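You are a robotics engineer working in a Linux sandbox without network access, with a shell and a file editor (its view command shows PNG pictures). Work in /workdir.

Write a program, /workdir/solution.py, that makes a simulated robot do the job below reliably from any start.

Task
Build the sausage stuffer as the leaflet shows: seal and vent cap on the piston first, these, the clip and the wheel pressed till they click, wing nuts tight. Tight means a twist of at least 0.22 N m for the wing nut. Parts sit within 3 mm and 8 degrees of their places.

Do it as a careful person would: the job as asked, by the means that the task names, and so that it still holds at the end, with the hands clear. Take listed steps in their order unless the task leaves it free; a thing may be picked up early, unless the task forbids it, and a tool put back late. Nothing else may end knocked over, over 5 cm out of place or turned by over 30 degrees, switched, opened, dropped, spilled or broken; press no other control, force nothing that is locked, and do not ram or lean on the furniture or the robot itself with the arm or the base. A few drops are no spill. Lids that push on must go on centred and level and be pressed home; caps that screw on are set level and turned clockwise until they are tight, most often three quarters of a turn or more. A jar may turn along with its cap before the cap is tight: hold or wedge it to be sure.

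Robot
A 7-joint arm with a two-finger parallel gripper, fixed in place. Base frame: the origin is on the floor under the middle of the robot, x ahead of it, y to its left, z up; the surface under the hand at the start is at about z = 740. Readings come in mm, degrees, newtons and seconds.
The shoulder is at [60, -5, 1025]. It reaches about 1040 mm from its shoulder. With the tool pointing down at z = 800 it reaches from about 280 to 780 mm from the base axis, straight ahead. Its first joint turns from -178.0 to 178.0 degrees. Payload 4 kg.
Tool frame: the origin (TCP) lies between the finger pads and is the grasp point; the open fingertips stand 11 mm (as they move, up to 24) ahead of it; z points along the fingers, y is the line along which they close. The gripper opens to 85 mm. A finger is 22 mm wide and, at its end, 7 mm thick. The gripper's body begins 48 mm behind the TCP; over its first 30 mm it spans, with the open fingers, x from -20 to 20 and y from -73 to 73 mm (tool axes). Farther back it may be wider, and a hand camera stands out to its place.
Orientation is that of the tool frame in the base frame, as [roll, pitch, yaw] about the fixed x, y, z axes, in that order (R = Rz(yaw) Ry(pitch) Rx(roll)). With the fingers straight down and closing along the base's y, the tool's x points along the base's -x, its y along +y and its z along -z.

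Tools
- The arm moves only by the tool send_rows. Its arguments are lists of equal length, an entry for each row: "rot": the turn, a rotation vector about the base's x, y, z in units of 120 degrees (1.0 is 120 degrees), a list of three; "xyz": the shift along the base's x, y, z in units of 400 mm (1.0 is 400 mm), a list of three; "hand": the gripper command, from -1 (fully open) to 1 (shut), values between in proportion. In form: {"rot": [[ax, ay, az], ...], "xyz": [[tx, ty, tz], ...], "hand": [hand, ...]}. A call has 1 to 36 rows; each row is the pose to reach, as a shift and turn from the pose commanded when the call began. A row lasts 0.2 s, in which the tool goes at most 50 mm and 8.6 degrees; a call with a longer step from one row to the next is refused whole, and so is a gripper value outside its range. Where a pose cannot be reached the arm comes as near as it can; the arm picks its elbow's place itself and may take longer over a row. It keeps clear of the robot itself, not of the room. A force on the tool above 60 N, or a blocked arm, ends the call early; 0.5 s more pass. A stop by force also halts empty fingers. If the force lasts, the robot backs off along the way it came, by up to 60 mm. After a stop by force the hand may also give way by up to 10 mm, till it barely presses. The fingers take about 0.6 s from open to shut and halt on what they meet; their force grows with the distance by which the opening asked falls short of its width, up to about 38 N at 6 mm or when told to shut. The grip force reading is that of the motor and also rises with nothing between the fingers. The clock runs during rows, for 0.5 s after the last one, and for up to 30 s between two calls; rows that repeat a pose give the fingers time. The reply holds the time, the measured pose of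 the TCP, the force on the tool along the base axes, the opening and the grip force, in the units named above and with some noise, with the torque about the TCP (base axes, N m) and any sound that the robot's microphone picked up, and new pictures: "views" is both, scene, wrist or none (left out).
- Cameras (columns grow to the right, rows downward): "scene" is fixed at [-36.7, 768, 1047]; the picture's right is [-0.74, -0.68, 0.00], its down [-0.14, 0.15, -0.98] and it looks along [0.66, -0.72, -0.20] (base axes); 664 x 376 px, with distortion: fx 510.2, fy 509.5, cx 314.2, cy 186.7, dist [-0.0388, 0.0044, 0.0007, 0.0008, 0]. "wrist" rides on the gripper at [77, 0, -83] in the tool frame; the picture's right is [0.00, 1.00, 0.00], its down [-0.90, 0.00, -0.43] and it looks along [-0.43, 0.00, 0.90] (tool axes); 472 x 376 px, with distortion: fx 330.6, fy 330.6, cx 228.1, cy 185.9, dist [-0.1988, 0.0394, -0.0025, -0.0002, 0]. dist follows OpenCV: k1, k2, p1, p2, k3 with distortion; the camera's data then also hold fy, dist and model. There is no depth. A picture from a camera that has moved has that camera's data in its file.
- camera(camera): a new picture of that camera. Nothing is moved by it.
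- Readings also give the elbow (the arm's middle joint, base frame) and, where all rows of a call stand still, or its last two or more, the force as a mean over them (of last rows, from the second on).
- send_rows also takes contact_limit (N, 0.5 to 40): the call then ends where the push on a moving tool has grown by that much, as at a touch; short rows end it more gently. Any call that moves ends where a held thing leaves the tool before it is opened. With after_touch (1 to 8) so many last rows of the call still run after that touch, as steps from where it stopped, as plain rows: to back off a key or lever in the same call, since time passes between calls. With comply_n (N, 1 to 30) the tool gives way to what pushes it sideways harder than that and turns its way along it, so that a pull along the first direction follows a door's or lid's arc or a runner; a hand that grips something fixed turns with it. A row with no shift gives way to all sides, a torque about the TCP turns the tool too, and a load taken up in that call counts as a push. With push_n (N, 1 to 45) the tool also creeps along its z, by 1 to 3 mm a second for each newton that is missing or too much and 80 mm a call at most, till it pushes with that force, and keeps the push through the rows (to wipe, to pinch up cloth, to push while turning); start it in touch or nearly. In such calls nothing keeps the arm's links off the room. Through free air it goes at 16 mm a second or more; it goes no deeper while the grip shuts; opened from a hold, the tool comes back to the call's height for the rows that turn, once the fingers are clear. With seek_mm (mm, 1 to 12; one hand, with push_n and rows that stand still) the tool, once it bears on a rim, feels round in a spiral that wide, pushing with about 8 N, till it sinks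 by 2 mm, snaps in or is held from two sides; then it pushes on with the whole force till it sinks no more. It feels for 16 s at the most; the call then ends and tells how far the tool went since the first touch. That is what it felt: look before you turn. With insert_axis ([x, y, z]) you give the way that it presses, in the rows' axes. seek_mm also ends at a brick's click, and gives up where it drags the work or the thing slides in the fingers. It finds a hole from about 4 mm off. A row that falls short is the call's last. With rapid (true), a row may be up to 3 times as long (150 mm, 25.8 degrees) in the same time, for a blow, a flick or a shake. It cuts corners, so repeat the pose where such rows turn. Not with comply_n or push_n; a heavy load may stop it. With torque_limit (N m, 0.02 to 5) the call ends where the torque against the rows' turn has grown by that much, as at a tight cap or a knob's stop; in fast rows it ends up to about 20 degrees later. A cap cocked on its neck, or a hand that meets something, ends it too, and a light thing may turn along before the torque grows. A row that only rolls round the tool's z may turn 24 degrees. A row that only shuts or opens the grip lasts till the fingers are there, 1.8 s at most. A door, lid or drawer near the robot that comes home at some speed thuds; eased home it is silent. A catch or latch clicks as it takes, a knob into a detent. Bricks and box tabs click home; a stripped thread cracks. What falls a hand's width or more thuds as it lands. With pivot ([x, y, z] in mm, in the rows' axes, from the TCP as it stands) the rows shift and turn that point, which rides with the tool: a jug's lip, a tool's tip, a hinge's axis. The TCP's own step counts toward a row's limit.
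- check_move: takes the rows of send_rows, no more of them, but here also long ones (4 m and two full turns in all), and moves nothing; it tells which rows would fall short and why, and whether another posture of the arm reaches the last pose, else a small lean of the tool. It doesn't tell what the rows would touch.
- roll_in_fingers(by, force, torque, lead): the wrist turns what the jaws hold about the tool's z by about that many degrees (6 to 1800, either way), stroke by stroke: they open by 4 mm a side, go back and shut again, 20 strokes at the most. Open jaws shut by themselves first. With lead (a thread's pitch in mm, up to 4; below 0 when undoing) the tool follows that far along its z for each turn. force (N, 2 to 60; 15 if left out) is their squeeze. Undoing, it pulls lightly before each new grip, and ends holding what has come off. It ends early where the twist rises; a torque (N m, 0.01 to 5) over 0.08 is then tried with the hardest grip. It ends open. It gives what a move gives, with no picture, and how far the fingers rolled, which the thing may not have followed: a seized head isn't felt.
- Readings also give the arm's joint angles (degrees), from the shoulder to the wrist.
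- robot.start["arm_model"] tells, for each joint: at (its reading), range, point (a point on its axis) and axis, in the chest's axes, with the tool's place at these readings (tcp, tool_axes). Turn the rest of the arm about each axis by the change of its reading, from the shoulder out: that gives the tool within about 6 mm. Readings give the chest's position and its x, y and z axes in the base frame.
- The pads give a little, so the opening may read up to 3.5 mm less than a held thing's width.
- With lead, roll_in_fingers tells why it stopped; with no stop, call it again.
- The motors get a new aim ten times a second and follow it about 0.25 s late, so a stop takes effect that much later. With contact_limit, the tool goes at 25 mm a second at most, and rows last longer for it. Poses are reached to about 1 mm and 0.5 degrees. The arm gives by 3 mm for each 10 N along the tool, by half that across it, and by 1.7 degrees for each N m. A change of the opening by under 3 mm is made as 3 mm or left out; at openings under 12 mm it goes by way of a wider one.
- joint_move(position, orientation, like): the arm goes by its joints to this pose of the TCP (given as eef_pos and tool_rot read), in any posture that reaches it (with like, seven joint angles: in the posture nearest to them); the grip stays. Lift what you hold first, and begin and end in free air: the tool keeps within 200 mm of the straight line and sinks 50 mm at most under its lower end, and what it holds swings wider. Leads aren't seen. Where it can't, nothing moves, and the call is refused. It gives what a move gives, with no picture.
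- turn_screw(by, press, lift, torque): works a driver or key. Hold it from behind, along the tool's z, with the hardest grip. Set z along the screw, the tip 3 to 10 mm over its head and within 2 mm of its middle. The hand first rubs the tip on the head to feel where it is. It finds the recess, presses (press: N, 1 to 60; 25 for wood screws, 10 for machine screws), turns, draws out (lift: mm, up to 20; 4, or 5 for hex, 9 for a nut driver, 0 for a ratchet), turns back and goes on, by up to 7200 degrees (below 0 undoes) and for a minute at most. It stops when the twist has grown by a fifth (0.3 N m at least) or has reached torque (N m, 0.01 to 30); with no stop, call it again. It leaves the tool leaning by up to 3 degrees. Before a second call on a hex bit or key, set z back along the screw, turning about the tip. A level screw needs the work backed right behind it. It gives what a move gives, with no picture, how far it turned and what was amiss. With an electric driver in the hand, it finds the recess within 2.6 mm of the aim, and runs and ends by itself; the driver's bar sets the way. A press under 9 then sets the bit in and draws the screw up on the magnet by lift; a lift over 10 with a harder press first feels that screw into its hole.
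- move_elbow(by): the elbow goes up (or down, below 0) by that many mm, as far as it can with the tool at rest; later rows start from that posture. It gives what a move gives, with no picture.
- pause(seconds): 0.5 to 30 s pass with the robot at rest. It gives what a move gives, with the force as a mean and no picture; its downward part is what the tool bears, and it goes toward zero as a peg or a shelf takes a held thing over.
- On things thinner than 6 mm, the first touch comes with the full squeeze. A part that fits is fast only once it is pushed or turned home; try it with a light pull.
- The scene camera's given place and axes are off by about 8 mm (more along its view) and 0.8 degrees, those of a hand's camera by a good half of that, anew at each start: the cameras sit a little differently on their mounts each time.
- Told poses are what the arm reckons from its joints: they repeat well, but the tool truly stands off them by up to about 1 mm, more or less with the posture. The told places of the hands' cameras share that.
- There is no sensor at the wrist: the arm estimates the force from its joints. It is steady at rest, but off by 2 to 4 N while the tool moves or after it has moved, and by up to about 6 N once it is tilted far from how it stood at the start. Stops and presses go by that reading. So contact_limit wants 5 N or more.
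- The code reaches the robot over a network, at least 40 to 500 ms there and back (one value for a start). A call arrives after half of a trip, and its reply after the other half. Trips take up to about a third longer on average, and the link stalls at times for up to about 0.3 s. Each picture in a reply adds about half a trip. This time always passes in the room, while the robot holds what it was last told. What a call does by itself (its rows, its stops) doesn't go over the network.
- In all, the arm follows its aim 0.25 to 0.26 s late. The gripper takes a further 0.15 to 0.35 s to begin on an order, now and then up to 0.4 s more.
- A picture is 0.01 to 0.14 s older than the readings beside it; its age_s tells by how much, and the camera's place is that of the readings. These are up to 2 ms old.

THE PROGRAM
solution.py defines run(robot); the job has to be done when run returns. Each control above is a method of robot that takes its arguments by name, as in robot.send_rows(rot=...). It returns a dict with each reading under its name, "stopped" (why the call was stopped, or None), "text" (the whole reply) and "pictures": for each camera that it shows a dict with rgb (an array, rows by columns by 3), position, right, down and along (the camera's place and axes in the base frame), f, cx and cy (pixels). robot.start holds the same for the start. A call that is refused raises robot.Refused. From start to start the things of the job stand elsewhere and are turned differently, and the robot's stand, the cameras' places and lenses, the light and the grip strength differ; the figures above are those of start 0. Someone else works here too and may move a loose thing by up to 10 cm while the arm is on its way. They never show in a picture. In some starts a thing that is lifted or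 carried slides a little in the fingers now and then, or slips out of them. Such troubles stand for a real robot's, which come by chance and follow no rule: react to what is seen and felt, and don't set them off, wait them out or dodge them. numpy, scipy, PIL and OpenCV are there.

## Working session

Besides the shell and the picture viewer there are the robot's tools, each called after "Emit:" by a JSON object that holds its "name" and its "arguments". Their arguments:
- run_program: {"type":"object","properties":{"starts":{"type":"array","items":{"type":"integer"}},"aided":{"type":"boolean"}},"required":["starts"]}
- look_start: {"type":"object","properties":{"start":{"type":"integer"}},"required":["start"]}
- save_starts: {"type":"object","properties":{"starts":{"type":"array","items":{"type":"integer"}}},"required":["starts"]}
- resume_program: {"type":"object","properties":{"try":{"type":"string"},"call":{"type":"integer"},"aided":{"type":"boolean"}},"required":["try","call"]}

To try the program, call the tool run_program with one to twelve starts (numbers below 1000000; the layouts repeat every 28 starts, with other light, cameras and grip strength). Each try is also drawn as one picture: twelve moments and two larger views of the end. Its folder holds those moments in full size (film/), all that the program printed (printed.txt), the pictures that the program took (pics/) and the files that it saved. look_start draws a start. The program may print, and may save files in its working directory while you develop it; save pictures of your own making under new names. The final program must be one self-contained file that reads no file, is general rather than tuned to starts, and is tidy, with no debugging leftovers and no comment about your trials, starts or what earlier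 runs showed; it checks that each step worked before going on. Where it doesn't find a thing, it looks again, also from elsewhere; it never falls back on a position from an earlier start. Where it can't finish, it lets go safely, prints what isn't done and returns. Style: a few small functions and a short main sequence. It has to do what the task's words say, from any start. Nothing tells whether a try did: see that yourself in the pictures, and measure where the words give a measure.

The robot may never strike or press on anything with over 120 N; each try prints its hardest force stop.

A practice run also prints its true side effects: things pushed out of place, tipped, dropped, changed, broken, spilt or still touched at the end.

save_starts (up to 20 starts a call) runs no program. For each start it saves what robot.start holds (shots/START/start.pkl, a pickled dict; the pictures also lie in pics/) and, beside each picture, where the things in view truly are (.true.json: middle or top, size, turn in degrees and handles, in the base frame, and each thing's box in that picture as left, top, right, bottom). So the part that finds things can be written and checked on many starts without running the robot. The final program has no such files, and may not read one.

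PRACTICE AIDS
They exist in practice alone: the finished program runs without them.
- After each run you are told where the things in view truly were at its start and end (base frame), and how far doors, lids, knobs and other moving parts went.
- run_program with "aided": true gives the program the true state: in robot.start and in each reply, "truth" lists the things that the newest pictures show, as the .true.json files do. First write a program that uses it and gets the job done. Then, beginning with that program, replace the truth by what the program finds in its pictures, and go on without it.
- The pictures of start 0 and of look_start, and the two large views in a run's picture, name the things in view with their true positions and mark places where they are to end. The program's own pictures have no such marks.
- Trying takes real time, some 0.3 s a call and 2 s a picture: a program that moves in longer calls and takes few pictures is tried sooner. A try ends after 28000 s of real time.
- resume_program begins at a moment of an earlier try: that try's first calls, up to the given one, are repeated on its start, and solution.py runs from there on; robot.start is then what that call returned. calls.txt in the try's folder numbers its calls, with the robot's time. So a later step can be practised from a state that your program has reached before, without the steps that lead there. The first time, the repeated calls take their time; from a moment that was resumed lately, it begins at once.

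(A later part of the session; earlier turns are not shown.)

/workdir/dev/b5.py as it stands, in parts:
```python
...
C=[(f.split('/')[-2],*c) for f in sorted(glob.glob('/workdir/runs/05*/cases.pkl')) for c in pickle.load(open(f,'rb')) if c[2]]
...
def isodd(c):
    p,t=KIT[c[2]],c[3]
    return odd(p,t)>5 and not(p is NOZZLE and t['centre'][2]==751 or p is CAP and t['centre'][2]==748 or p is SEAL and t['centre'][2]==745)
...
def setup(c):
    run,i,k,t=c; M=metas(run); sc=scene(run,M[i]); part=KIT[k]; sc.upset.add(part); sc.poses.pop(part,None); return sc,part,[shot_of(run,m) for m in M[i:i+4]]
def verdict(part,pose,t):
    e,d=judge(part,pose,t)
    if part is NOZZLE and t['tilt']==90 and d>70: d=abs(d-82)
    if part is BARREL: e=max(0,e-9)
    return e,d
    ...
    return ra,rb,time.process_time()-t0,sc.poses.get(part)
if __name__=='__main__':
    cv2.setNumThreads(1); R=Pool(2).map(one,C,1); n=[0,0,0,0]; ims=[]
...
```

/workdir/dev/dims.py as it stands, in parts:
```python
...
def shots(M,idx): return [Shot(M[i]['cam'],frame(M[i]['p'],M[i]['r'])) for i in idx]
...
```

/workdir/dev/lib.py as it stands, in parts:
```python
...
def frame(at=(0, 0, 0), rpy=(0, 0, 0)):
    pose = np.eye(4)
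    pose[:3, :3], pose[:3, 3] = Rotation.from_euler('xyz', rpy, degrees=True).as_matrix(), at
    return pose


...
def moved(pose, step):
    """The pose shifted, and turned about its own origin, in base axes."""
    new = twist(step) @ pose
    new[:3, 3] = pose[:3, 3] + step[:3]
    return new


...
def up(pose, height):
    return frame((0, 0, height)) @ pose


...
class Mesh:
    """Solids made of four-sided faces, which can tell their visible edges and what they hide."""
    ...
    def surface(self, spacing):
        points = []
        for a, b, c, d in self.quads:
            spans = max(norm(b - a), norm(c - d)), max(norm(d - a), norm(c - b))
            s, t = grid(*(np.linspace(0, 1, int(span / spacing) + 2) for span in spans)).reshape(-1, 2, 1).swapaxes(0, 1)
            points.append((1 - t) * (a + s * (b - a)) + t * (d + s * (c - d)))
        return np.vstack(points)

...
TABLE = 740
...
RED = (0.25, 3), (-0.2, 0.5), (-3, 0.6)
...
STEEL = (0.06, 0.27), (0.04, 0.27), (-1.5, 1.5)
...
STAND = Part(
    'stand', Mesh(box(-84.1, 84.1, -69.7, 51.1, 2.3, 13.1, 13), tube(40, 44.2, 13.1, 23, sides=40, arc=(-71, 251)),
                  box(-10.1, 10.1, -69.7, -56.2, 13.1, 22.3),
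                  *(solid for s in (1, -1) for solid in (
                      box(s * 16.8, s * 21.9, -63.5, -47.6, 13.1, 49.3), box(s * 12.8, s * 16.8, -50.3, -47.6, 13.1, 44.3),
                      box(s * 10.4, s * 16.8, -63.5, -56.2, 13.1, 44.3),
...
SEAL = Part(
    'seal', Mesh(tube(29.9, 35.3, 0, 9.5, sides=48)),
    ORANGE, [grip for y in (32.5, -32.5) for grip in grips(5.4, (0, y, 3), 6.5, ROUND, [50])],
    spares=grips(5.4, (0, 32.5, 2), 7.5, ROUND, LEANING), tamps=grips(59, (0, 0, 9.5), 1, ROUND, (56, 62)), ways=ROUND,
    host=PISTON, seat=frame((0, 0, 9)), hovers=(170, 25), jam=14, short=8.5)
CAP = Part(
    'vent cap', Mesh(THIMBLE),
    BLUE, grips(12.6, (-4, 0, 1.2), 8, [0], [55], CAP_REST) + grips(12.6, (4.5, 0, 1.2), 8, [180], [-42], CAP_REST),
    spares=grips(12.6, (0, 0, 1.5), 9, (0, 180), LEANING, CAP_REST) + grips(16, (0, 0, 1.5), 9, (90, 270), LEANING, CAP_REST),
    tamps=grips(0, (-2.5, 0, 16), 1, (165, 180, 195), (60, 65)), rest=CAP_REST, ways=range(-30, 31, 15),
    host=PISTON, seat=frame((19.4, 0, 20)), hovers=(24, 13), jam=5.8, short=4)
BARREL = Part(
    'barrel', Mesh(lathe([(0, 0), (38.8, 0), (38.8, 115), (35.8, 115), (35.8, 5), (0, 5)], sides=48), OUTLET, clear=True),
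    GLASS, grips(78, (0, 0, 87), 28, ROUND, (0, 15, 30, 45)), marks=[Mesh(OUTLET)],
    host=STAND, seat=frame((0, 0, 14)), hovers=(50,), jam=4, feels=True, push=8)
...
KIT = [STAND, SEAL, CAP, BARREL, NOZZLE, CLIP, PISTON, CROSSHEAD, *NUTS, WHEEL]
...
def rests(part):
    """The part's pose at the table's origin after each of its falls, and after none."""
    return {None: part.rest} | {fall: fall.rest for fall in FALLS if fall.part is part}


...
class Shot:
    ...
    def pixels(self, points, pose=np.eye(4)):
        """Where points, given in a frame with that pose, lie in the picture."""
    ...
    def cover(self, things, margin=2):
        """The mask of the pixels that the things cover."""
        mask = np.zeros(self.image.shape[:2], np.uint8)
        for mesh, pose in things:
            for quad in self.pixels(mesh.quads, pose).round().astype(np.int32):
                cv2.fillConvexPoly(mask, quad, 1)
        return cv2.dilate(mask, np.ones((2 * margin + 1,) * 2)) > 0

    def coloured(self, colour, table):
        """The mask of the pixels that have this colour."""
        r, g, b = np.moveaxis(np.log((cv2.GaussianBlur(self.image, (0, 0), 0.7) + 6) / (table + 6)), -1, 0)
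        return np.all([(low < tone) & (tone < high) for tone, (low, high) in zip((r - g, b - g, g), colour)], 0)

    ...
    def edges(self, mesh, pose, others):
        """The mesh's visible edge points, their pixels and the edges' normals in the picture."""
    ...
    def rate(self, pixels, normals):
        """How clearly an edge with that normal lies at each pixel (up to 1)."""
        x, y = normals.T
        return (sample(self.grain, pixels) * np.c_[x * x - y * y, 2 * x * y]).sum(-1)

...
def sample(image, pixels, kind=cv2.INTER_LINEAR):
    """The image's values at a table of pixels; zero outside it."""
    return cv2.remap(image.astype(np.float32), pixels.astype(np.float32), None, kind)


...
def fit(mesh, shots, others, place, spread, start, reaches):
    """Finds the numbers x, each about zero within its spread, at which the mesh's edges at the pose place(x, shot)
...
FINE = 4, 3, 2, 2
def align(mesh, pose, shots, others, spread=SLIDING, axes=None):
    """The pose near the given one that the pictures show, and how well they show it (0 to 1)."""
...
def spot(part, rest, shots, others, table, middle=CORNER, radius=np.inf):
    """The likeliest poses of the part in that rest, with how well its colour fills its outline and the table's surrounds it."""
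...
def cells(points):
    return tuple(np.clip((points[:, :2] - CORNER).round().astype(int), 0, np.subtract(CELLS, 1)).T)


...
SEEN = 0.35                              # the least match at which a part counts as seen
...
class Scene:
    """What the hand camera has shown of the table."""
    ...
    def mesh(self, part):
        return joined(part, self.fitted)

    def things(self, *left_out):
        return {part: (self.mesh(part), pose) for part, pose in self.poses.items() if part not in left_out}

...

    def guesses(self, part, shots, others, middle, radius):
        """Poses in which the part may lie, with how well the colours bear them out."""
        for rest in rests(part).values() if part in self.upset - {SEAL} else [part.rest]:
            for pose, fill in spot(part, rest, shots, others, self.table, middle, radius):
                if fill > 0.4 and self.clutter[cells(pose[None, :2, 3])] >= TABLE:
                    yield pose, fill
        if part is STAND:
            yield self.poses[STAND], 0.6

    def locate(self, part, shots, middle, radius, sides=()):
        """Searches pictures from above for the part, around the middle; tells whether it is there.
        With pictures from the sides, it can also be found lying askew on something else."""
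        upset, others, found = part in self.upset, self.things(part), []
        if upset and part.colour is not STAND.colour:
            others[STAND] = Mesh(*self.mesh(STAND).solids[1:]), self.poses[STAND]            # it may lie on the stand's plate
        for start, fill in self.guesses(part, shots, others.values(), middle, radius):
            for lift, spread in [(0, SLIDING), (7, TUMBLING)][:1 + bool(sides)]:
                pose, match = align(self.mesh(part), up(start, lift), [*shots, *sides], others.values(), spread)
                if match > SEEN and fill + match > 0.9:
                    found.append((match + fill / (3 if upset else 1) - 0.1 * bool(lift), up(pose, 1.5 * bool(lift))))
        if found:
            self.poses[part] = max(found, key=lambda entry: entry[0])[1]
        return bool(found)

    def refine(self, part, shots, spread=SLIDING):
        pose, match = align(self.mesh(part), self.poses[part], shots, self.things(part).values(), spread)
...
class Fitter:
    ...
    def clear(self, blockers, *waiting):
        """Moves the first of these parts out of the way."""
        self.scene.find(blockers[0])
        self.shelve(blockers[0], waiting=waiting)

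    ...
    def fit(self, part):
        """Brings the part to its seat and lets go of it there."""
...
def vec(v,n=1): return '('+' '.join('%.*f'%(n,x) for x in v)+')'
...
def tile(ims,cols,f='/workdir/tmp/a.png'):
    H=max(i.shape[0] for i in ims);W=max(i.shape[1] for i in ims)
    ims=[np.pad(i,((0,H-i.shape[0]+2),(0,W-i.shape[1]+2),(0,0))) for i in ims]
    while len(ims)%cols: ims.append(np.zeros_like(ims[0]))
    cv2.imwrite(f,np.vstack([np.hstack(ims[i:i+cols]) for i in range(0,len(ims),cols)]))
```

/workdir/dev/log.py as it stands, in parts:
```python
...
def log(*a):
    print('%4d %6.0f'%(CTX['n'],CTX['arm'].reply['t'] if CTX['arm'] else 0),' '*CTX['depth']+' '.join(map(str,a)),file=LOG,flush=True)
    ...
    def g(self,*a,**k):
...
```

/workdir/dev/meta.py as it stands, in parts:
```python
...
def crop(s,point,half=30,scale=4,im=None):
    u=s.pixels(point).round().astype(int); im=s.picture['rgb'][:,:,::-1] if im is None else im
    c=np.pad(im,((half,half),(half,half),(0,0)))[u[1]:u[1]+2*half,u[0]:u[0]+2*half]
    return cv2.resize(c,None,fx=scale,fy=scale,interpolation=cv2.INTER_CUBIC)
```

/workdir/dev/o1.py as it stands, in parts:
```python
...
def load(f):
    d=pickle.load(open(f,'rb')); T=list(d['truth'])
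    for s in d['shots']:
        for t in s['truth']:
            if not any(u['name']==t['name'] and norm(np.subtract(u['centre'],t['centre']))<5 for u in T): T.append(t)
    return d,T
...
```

View /workdir/tmp/a.png

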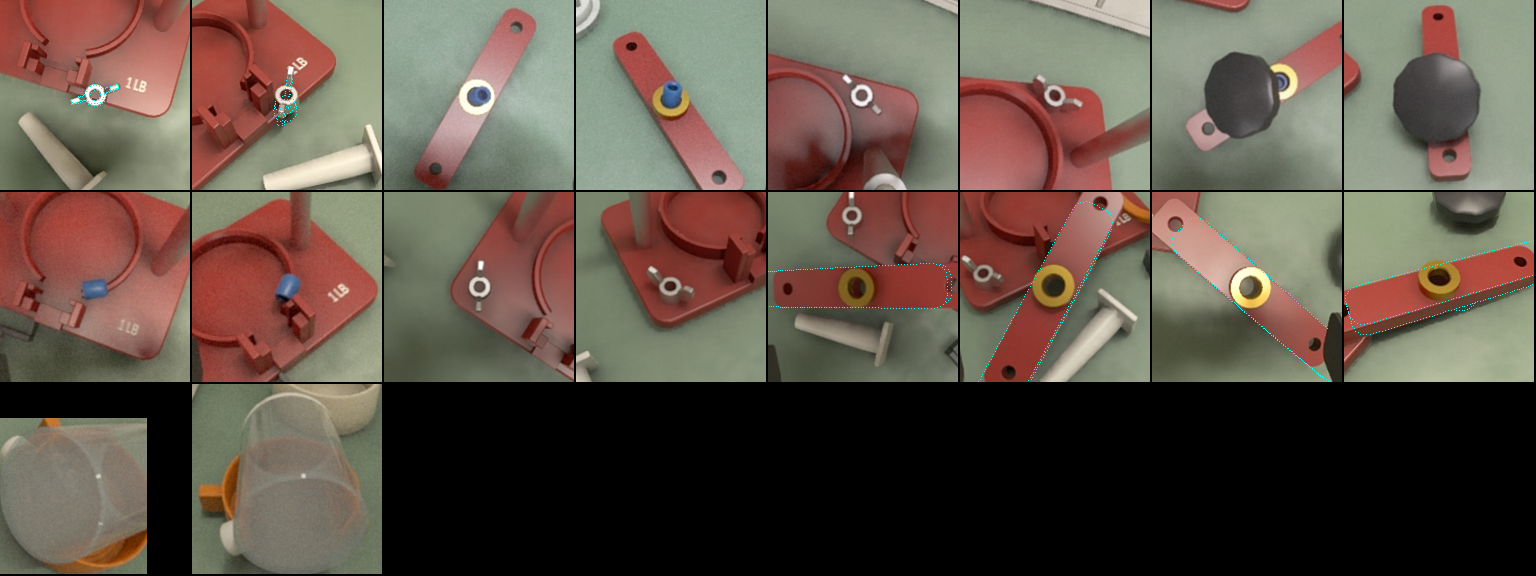

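```bash
cd /workdir; cat > dev/p_cem.py <<'EOF'
def tumble(mesh, pose, shots, others, masks):
    """Lifts and tilts the pose at random, and keeps to what puts the mesh on its colour and edges in all the pictures."""
    centre = mesh.surface(2).mean(0)
    points = np.random.permutation(mesh.surface(2))[:100] - centre
    pose = pose @ frame(centre)
    ray = min((shot.camera[:3, 3] - pose[:3, 3] for shot in shots[:1 if len(shots)<5 else 99]), key=norm); ray=ray/ray[2]
    steps = np.random.normal(0, (4, 4, 2, 15, 15, 15), (400, 6)); steps[:, :3] += np.outer(np.random.uniform(0, 30, 400), ray)
    for k in range(NIT):
        turns = Rotation.from_rotvec(steps[:, 3:], degrees=True).as_matrix() @ pose[:3, :3]
        def placed(points):
            return points @ turns.swapaxes(1, 2) + (pose[:3, 3] + steps[:, :3])[:, None]
        merit = np.minimum(placed(points)[..., 2].min(1) - TABLE + 2, 0) / 5
        for shot, mask in zip(shots, masks):
            merit += sample(mask, shot.pixels(placed(points))).mean(1)
            if k >= K0:
                marks, _, normals = shot.edges(mesh, pose @ frame(-centre), others)
                if len(marks): merit += WE*shot.rate(shot.pixels(placed(marks[::2] - centre)), normals[::2]).sum(1)/(len(marks)/2+5)
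        best = steps[merit.argsort()[-40:]]
        pose = moved(pose, best.mean(0))
        steps = np.random.multivariate_normal(np.zeros(6), GROW*np.cov(best.T), 400)
    return pose @ frame(-centre)
NIT=12; K0=2; WE=1; GROW=1.7; NT=5; DBG=[]; LOW=0.25; NR=3
def polish(mesh,pose,shots,others):
    x,match=fit(mesh,shots,others,lambda x,shot:moved(pose,x),(5,5,5,8,8,8),np.zeros(6),(6,)+FINE)
    return moved(pose,x),match
def locate(self, part, shots, middle, radius, sides=()):
    upset, others, found = part in self.upset, self.things(part), []
    G=sorted(self.guesses(part, shots, others.values(), middle, radius),key=lambda g:-g[1]); mesh=self.mesh(part); views=[*shots,*sides]
    F=[(*align(mesh, start, shots, others.values()),fill) for start, fill in G]
    F.sort(key=lambda e:-e[1]-e[2]/3)
    if sides: F=[(*align(mesh,pose,views,others.values()),fill) for pose,_,fill in F[:NT]]
    owns=[s.coloured(part.colour,self.table) for s in views]
    def f4(pose): return np.mean([s.fill(o,mesh,pose,others.values()) for s,o in zip(views,owns)])
    for pose,match,fill in F:
        DBG.append(('flat',pose,match,fill,f4(pose)))
        if match > SEEN and fill + match > 0.9: found.append((match + fill / (3 if upset else 1), pose))
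    if upset and part is not BARREL:
        alike=[thing for other,thing in others.items() if other.colour is part.colour]
        masks=[cv2.GaussianBlur(np.float32(np.where(s.cover([s.fingers,*alike]),0.5,own)),(0,0),1) for s,own in zip(views,owns)]
        for rest in rests(part).values() if part is not SEAL else [part.rest]:
            for start,fill in sorted(spot(part,rest,shots,alike,self.table,middle,radius),key=lambda g:-g[1])[:NR]:
                if fill<LOW: continue
                pose,match=polish(mesh,tumble(mesh,start,views,others.values(),masks),views,others.values())
                DBG.append(('cem',pose,match,fill,f4(pose)))
                if match > SEEN and fill + match > 0.8: found.append((match + fill / 3 -0.1, up(pose,1.5)))
    if found: self.poses[part] = max(found, key=lambda entry: entry[0])[1]
    return bool(found)
Scene.locate=locate
EOF
cat > dev/b6.py <<'EOF'
# b6.py patch odd|even|all [names]: candidate scores
import sys
exec(open('b5.py').read().split("if __name__")[0])
def two(c):
    sc,part,S=setup(c); t=c[3]; mid=np.array(t['centre'])+(30,-20,0); np.random.seed(0); out=[]
    for sides in (),S[1:]:
        DBG.clear(); t0=time.process_time(); sc.locate(part,S[:1],mid,130,sides)
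        out.append([(k,*verdict(part,p,t),m,f,f4,p) for k,p,m,f,f4 in DBG])
    return out,time.process_time()-t0
if __name__=='__main__':
    cv2.setNumThreads(1); R=Pool(2).map(two,C,1); pickle.dump((C,R),open('/workdir/tmp/b6_%s.pkl'%sys.argv[2],'wb'))
    def best(L): 
        if not L: return '-'.ljust(30)
        k,e,d,m,f,f4,_=max(L,key=lambda x:x[3]); return '%-4s %3.0f %3.0f m%.2f f%.2f %.2f'%(k,e,d,m,f,f4)
    for c,((A,B),dt) in zip(C,R):
        print('%-6s %3d %-9s %3d|'%(c[0][1:].replace('_start','/'),c[1],KIT[c[2]].name,c[3]['tilt']),best([x for x in A if x[1]<25]),'/',best([x for x in A if x[1]>=25]),'||',best([x for x in B if x[1]<4 and x[2]<10]),'/',best([x for x in B if not(x[1]<4 and x[2]<10)]),'%.0f'%dt)
EOF
export OMP_NUM_THREADS=1 OPENBLAS_NUM_THREADS=1; cd dev; time python3 b6.py p_cem.py odd
```

```text
51/0    24 wing nut    0| -                              / flat  58  98 m0.45 f0.49 0.23 || -                              / flat  57  98 m0.36 f0.49 0.49 6
51/0    31 seal       15| cem    2   1 m0.84 f0.75 0.94 / -                              || cem    1   0 m0.69 f0.75 0.84 / flat   9  15 m0.39 f0.53 0.66 1
51/14   17 nozzle     20| cem    9   5 m0.80 f0.60 0.53 / cem  151 108 m0.38 f0.36 0.96 || cem    1   0 m0.82 f0.60 0.45 / flat   7  12 m0.41 f0.42 0.54 4
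51/14   24 clip      159| cem    3 156 m0.75 f0.68 0.81 / flat  46  69 m0.44 f0.42 0.15 || cem    2   2 m0.65 f0.68 0.80 / cem    9 144 m0.60 f0.68 0.80 5
51/14   33 vent cap  157| cem    4   3 m0.41 f0.39 0.51 / -                              || cem    2   3 m0.71 f0.39 0.53 / -                              1
51/14   47 seal       16| cem    2   3 m0.84 f0.54 0.88 / -                              || cem    0   0 m0.77 f0.54 0.79 / -                              1
51/21   17 wing nut    0| -                              / flat 160  98 m0.46 f0.62 0.37 || -                              / cem  129  57 m0.32 f0.58 0.63 7
51/21   33 clip       14| cem    1   5 m0.66 f0.75 0.93 / cem  112  43 m0.42 f0.46 0.98 || cem    1   1 m0.60 f0.75 0.85 / cem   12 153 m0.46 f0.65 0.82 5
51/21   41 wheel      37| cem    4   0 m0.78 f0.76 0.91 / -                              || cem    3   2 m0.56 f0.76 0.84 / cem    4  11 m0.47 f0.76 0.82 4
51/21   48 seal       23| cem    2   2 m0.81 f0.54 0.71 / -                              || cem    1   0 m0.70 f0.54 0.75 / -                              1
51/4    47 vent cap   89| cem   23  73 m0.29 f0.50 0.72 / -                              || cem    1   1 m0.72 f0.50 0.34 / cem    1  66 m0.49 f0.57 0.70 1
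51/6    31 seal       16| cem    3   1 m0.77 f0.56 0.86 / -                              || cem    1   0 m0.74 f0.56 0.84 / -                              1
51/9    17 seal       15| cem    2   3 m0.78 f0.85 0.96 / -                              || cem    1   0 m0.77 f0.85 0.88 / flat   9  15 m0.38 f0.77 0.68 1
51/9    24 wing nut    0| -                              / cem   86  59 m0.34 f0.71 0.92 || -                              / cem  101 158 m0.47 f0.71 0.60 4
51/9    45 crosshead  24| cem   11 138 m0.65 f0.39 0.73 / flat  29 156 m0.62 f0.40 0.69 || cem    0   0 m0.81 f0.40 0.81 / cem    8 132 m0.79 f0.46 0.65 9
40/0   172 crosshead   7| flat   9 173 m0.76 f0.45 0.65 / cem   27 171 m0.64 f0.54 0.80 || cem    1   0 m0.81 f0.54 0.78 / cem    8 166 m0.78 f0.54 0.68 12
40/0   246 wheel      31| cem    4  25 m0.67 f0.59 0.88 / -                              || cem    2   0 m0.66 f0.61 0.84 / cem    3  11 m0.51 f0.61 0.85 6
41/0    16 wing nut   61| cem    3   6 m0.64 f0.70 0.88 / cem  113  15 m0.41 f0.66 0.95 || cem    1   1 m0.67 f0.70 0.78 / cem  114  39 m0.44 f0.70 0.78 6
45/1    79 barrel    107| flat   9  73 m0.27 f0.55 0.65 / flat  26  17 m0.34 f0.46 0.62 || -                              / flat  27  17 m0.31 f0.46 0.54 8
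45/13  125 barrel     90| flat   0   0 m0.64 f0.56 0.72 / -                              || flat   1   0 m0.44 f0.56 0.68 / flat  18  90 m0.22 f0.55 0.57 10
45/19   25 seal      163| cem    4   1 m0.72 f0.64 0.94 / -                              || cem    2   0 m0.58 f0.64 0.83 / -                              1
45/26   25 seal      166| cem    4   1 m0.73 f0.77 0.93 / -                              || cem    1   0 m0.69 f0.77 0.89 / flat   8  14 m0.44 f0.60 0.71 1
real	1m13.174s
user	2m10.120s
sys	0m3.695s
```

```bash
cd /workdir/dev; export OMP_NUM_THREADS=1 OPENBLAS_NUM_THREADS=1; cat > /tmp/t.py <<'EOF'
import sys; sys.argv=['b5.py','-','odd','wing nut']
exec(open('b5.py').read().split("if __name__")[0])
ims=[]
for c in C[:3]:
    sc,part,S=setup(c); p=np.array(c[3]['centre'])
    for s in S[:2]:
        ims.append(crop(s,p,45,3))
        for col in STEEL,((0.06,0.45),(0.0,0.3),(-1.5,1.5)):
            ims.append(crop(s,p,45,3,np.uint8(np.dstack([s.coloured(col,sc.table)]*3))*255))
    s=S[0]; r,g,b=np.moveaxis(np.log((cv2.GaussianBlur(s.image,(0,0),.7)+6)/(sc.table+6)),-1,0); u=s.pixels(p).round().astype(int)
    print(np.round((r-g)[u[1]-3,u[0]-20:u[0]+20:2],2)); print(np.round((b-g)[u[1]-3,u[0]-20:u[0]+20:2],2)); print(np.round(g[u[1]-3,u[0]-20:u[0]+20:2],2))
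tile(ims,6)
EOF
PYTHONPATH=. python3 /tmp/t.py
```

```text
Traceback (most recent call last):
  File "/tmp/t.py", line 2, in <module>
    exec(open('b5.py').read().split("if __name__")[0])
    ~~~~^^^^^^^^^^^^^^^^^^^^^^^^^^^^^^^^^^^^^^^^^^^^^^
  File "<string>", line 2, in <module>
  File "/workdir/dev/bench4.py", line 2, in <module>
    from bench import *
  File "/workdir/dev/bench.py", line 2, in <module>
    from meta import *
  File "/workdir/dev/meta.py", line 1, in <module>
    from lib import *
  File "/workdir/dev/lib.py", line 6, in <module>
    import cv2
ModuleNotFoundError: No module named 'cv2'
```

View /workdir/tmp/a.png

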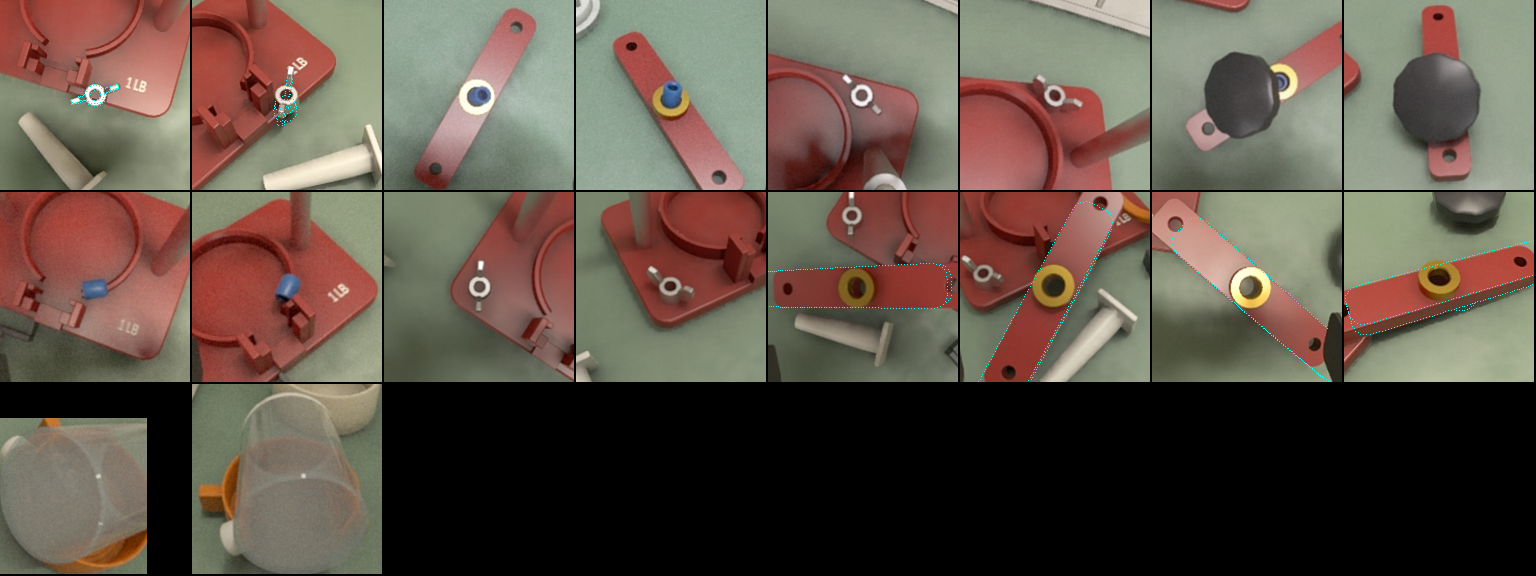

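```bash
cd /workdir/dev; export OMP_NUM_THREADS=1 OPENBLAS_NUM_THREADS=1; cp /tmp/t.py t_.py; python3 t_.py
```

```text
[0.51 0.45 0.41 0.39 0.34 0.16 0.1  0.15 0.32 0.38 0.37 0.33 0.23 0.12
 0.12 0.21 0.32 0.34 0.36 0.39]
[0.15 0.16 0.16 0.15 0.17 0.24 0.26 0.24 0.17 0.15 0.15 0.14 0.18 0.25
 0.25 0.17 0.12 0.13 0.14 0.15]
[-0.52 -0.42 -0.38 -0.35 -0.32  0.33  0.61  0.3  -0.32 -0.36 -0.34 -0.35
 -0.1   0.49  0.44 -0.33 -0.58 -0.38 -0.25 -0.2 ]
[0.46 0.44 0.42 0.38 0.21 0.14 0.15 0.27 0.42 0.43 0.39 0.29 0.16 0.13
 0.19 0.46 0.61 0.65 0.66 0.67]
[0.14 0.14 0.16 0.16 0.16 0.16 0.16 0.17 0.16 0.15 0.14 0.16 0.17 0.18
 0.17 0.15 0.13 0.14 0.13 0.13]
[-0.7  -0.68 -0.66 -0.63 -0.01  0.43  0.29 -0.36 -0.77 -0.76 -0.73 -0.49
  0.21  0.5   0.25 -0.43 -0.58 -0.58 -0.57 -0.58]
[0.75 0.74 0.72 0.7  0.57 0.24 0.15 0.16 0.29 0.41 0.41 0.39 0.29 0.16
 0.14 0.21 0.45 0.55 0.57 0.58]
[0.13 0.13 0.13 0.14 0.12 0.15 0.16 0.15 0.12 0.13 0.15 0.14 0.14 0.16
 0.17 0.16 0.14 0.14 0.14 0.13]
[-0.77 -0.79 -0.8  -0.81 -0.74  0.02  0.49  0.31 -0.43 -0.76 -0.75 -0.78
 -0.55  0.24  0.56  0.24 -0.47 -0.57 -0.56 -0.54]
```

View /workdir/tmp/a.png

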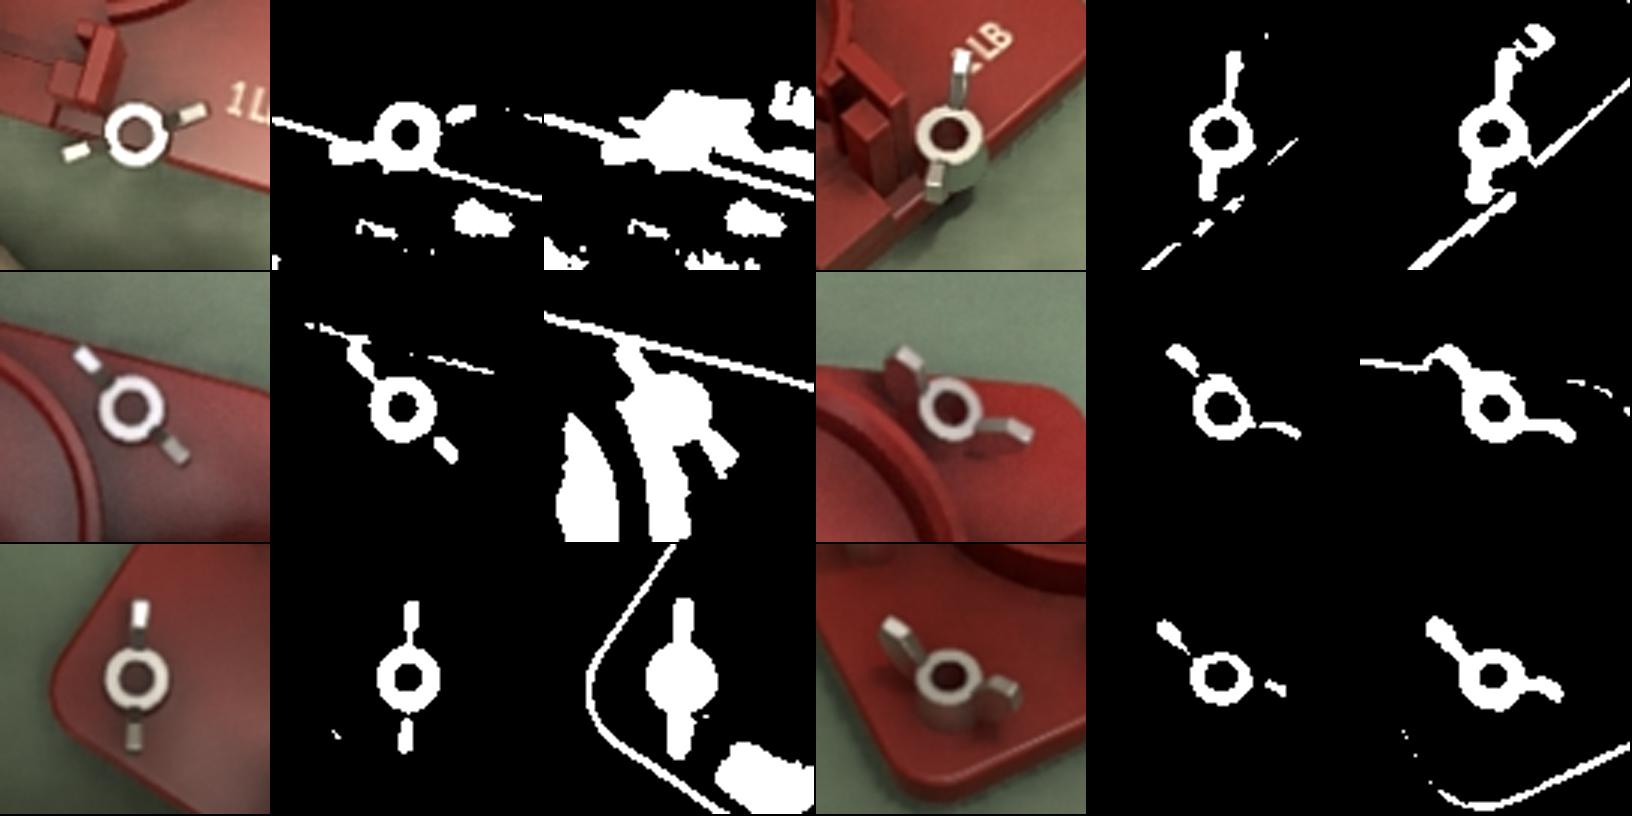

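```bash
cd /workdir; python3 - <<'EOF'
s=open('dev/p_cem.py').read()
a=s.index('def locate(')
s=s[:a]+'''def guesses(self, part, shots, others, middle, radius):
    for rest in rests(part).values() if part in self.upset - {SEAL} else [part.rest]:
        for pose, fill in sorted(spot(part, rest, shots, others, self.table, middle, radius),key=lambda g:-g[1])[:NR]:
            if fill > LOW and self.clutter[cells(pose[None, :2, 3])] >= TABLE:
                yield pose, fill
def locate(self, part, shots, middle, radius, sides=()):
    upset, others, found = part in self.upset, self.things(part), []
    rivals=dict(others)
    if part.colour is not RED: rivals[STAND] = Mesh(*self.mesh(STAND).solids[1:]), self.poses[STAND]
    if part in (SEAL,CAP): rivals={}
    G=list(guesses(self,part, shots, rivals.values(), middle, radius)); mesh=self.mesh(part); views=[*shots,*sides]
    F=[(*align(mesh, start, shots, others.values()),fill) for start, fill in G]
    F.sort(key=lambda e:-e[1]-e[2]/3)
    if sides: F=[(*align(mesh,pose,views,others.values()),fill) for pose,_,fill in F[:NT]]
    owns=[s.coloured(part.colour,self.table) for s in views]
    def f4(pose): return np.mean([s.fill(o,mesh,pose,others.values()) for s,o in zip(views,owns)])
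    for pose,match,fill in F:
        DBG.append(('flat',pose,match,fill,f4(pose)))
    masks=[cv2.GaussianBlur(np.float32(np.where(s.cover([s.fingers,*rivals.values()]),0.5,own)),(0,0),1) for s,own in zip(views,owns)]
    for start,fill in G:
        pose,match=polish(mesh,tumble(mesh,start,views,others.values(),masks),views,others.values())
        DBG.append(('cem',pose,match*(1.4 if mesh.clear else 1),fill,f4(pose)))
Scene.locate=locate
NR=6
'''
open('dev/p_cem.py','w').write(s)
s=open('dev/b6.py').read()
s=s.replace("def best(L): ","def best(L): ").replace("k,e,d,m,f,f4,_=max(L,key=lambda x:x[3])","k,e,d,m,f,f4,_=max(L,key=lambda x:x[3]+x[4]/3-.1*(x[0]=='cem'))")
open('dev/b6.py','w').write(s)
EOF
export OMP_NUM_THREADS=1 OPENBLAS_NUM_THREADS=1; cd dev; time python3 b6.py p_cem.py all > /tmp/b6.txt; grep -c . /tmp/b6.txt; cat > b7.py <<'EOF'
import sys; sys.argv=['b5.py','-','all']
exec(open('b5.py').read().split("if __name__")[0])
C,R=pickle.load(open('/workdir/tmp/b6_all.pkl','rb'))
def pick(L,pen,wf,w4,bar,bar2):
    L=[x for x in L if x[3]-pen*(x[0]=='cem')>bar and x[3]+x[4]-pen*(x[0]=='cem')>bar2]
    return max(L,key=lambda x:x[3]+wf*x[4]+w4*x[5]-pen*(x[0]=='cem')) if L else None
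def ev(pen,wf,w4,bar,bar2,show=False):
    n=dict(ok=0,none=0,wrong=0,notflat=0,first=0)
    for c,((A,B),dt) in zip(C,R):
        a,b=pick(A,pen,wf,w4,bar,bar2),pick(B,pen,wf,w4,bar,bar2)
        r='none' if b is None else 'wrong' if b[1]>4 or b[2]>10 else 'notflat' if b[0]=='cem' and not isodd(c) else 'ok'
        n[r]+=1; f=a is None or a[1]>40; n['first']+=f
        if show and (r!='ok' or f): print(c[0][1:].replace('_start','/'),c[1],KIT[c[2]].name,c[3]['tilt'],r,a and (a[0],vec(a[1:6],2)),b and (b[0],vec(b[1:6],2)))
    return n
if __name__=='__main__':
    for pen in .05,.1,.15:
        for wf,w4 in (1/3,0),(0,1/3),(.15,.15),(0,0):
            print(pen,round(wf,2),round(w4,2),ev(pen,wf,w4,.35,.85))
    ev(.1,1/3,0,.35,.85,True); print('cpu',np.mean([r[1] for r in R]),max(r[1] for r in R))
EOF
python3 b7.py
```

```text
87
0.05 0.33 0 {'ok': 68, 'none': 5, 'wrong': 2, 'notflat': 12, 'first': np.int64(7)}
0.05 0 0.33 {'ok': 68, 'none': 5, 'wrong': 1, 'notflat': 13, 'first': np.int64(8)}
0.05 0.15 0.15 {'ok': 69, 'none': 5, 'wrong': 1, 'notflat': 12, 'first': np.int64(7)}
0.05 0 0 {'ok': 68, 'none': 5, 'wrong': 1, 'notflat': 13, 'first': np.int64(7)}
0.1 0.33 0 {'ok': 76, 'none': 5, 'wrong': 2, 'notflat': 4, 'first': np.int64(7)}
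0.1 0 0.33 {'ok': 75, 'none': 5, 'wrong': 1, 'notflat': 6, 'first': np.int64(8)}
0.1 0.15 0.15 {'ok': 77, 'none': 5, 'wrong': 1, 'notflat': 4, 'first': np.int64(7)}
0.1 0 0 {'ok': 77, 'none': 5, 'wrong': 1, 'notflat': 4, 'first': np.int64(7)}
0.15 0.33 0 {'ok': 78, 'none': 5, 'wrong': 2, 'notflat': 2, 'first': np.int64(7)}
0.15 0 0.33 {'ok': 78, 'none': 5, 'wrong': 2, 'notflat': 2, 'first': np.int64(8)}
0.15 0.15 0.15 {'ok': 78, 'none': 5, 'wrong': 2, 'notflat': 2, 'first': np.int64(7)}
0.15 0 0 {'ok': 79, 'none': 5, 'wrong': 1, 'notflat': 2, 'first': np.int64(7)}
51/0 45 clip 90 none ('flat', '(43.40 0.00 0.37 0.55 0.99)') None
51/11 19 clip 180 notflat ('flat', '(0.68 0.00 0.80 0.85 0.98)') ('cem', '(1.41 0.84 0.68 0.85 0.86)')
51/11 26 wheel 37 notflat ('cem', '(1.52 0.15 0.78 0.61 0.83)') ('cem', '(1.47 0.68 0.67 0.61 0.80)')
51/14 33 vent cap 157 ok None ('cem', '(1.60 3.24 0.71 0.39 0.53)')
51/18 33 wheel 38 notflat ('cem', '(1.69 0.18 0.74 0.26 0.45)') ('cem', '(1.40 0.03 0.70 0.36 0.61)')
51/21 17 wing nut 0 none ('flat', '(159.91 97.76 0.46 0.62 0.37)') None
51/21 26 vent cap 180 none None None
51/21 41 wheel 37 none None None
51/4 47 vent cap 89 wrong ('flat', '(25.19 89.00 0.35 0.57 0.77)') ('flat', '(25.15 89.00 0.43 0.57 0.33)')
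40/0 172 crosshead 7 wrong ('flat', '(8.50 173.00 0.75 0.54 0.64)') ('cem', '(8.37 166.52 0.78 0.54 0.68)')
42/12 33 wing nut 0 none None None
45/1 79 barrel 107 ok None ('cem', '(0.00 0.57 0.55 0.46 0.59)')
45/15 111 vent cap 180 notflat ('flat', '(0.69 0.00 0.52 0.69 0.74)') ('cem', '(1.23 1.66 0.81 0.69 0.68)')
cpu 8.031167979609195 43.33166302199999
real	7m53.142s
user	14m55.353s
sys	0m37.239s
```

```bash
cd /workdir/dev; export OMP_NUM_THREADS=1 OPENBLAS_NUM_THREADS=1; cat > t_.py <<'EOF'
import sys; sys.argv=['b5.py','-','all']
exec(open('b5.py').read().split("if __name__")[0])
C,R=pickle.load(open('/workdir/tmp/b6_all.pkl','rb'))
ims=[]
for c,((A,B),dt) in zip(C,R):
    if (c[0][1:].replace('_start','/'),c[1]) not in [('51/0',45),('51/21',26),('42/12',33),('51/4',47)]: continue
    sc,part,S=setup(c); p=np.array(c[3]['centre']); print(c[:3],c[3])
    for x in sorted(B,key=lambda x:-x[3])[:4]: print('  ',x[0],vec(x[1:6],2))
    for s in S: ims.append(crop(s,p,60,2))
    ims.append(crop(S[0],p,60,2,np.uint8(np.dstack([S[0].coloured(part.colour,sc.table)]*3))*255))
tile(ims,5)
EOF
python3 t_.py
```

```text
('051_start0', 45, 5) {'name': 'nozzle clip', 'centre': [563.0, 6.0, 748.0], 'size': [52.0, 17.0, 17.0], 'yaw': -78.0, 'tilt': 90, 'foot_top_z': [740.0, 757.0]}
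   cem (17.82 9.66 0.40 0.38 0.54)
   cem (45.31 80.67 0.27 0.62 0.93)
   cem (58.01 37.72 0.26 0.53 0.88)
   flat (53.99 90.00 0.24 0.62 0.73)
('051_start21', 26, 2) {'name': 'vent cap', 'centre': [530.0, 170.0, 748.0], 'size': [13.0, 13.0, 16.0], 'yaw': -10.0, 'tilt': 180, 'foot_top_z': [740.0, 756.0]}
('051_start4', 47, 2) {'name': 'vent cap', 'centre': [515.0, 230.0, 773.0], 'size': [13.0, 13.0, 16.0], 'yaw': -147.0, 'tilt': 89, 'foot_top_z': [764.0, 782.0]}
   cem (1.97 44.90 0.52 0.50 0.62)
   cem (4.06 63.06 0.51 0.57 0.64)
   cem (3.97 58.40 0.50 0.57 0.64)
   cem (2.47 64.65 0.47 0.57 0.64)
('042_start12', 33, 8) {'name': 'wing nut', 'centre': [432.0, 363.0, 750.0], 'size': [36.0, 17.0, 20.0], 'yaw': -99.0, 'tilt': 0, 'foot_top_z': [740.0, 760.0]}
```

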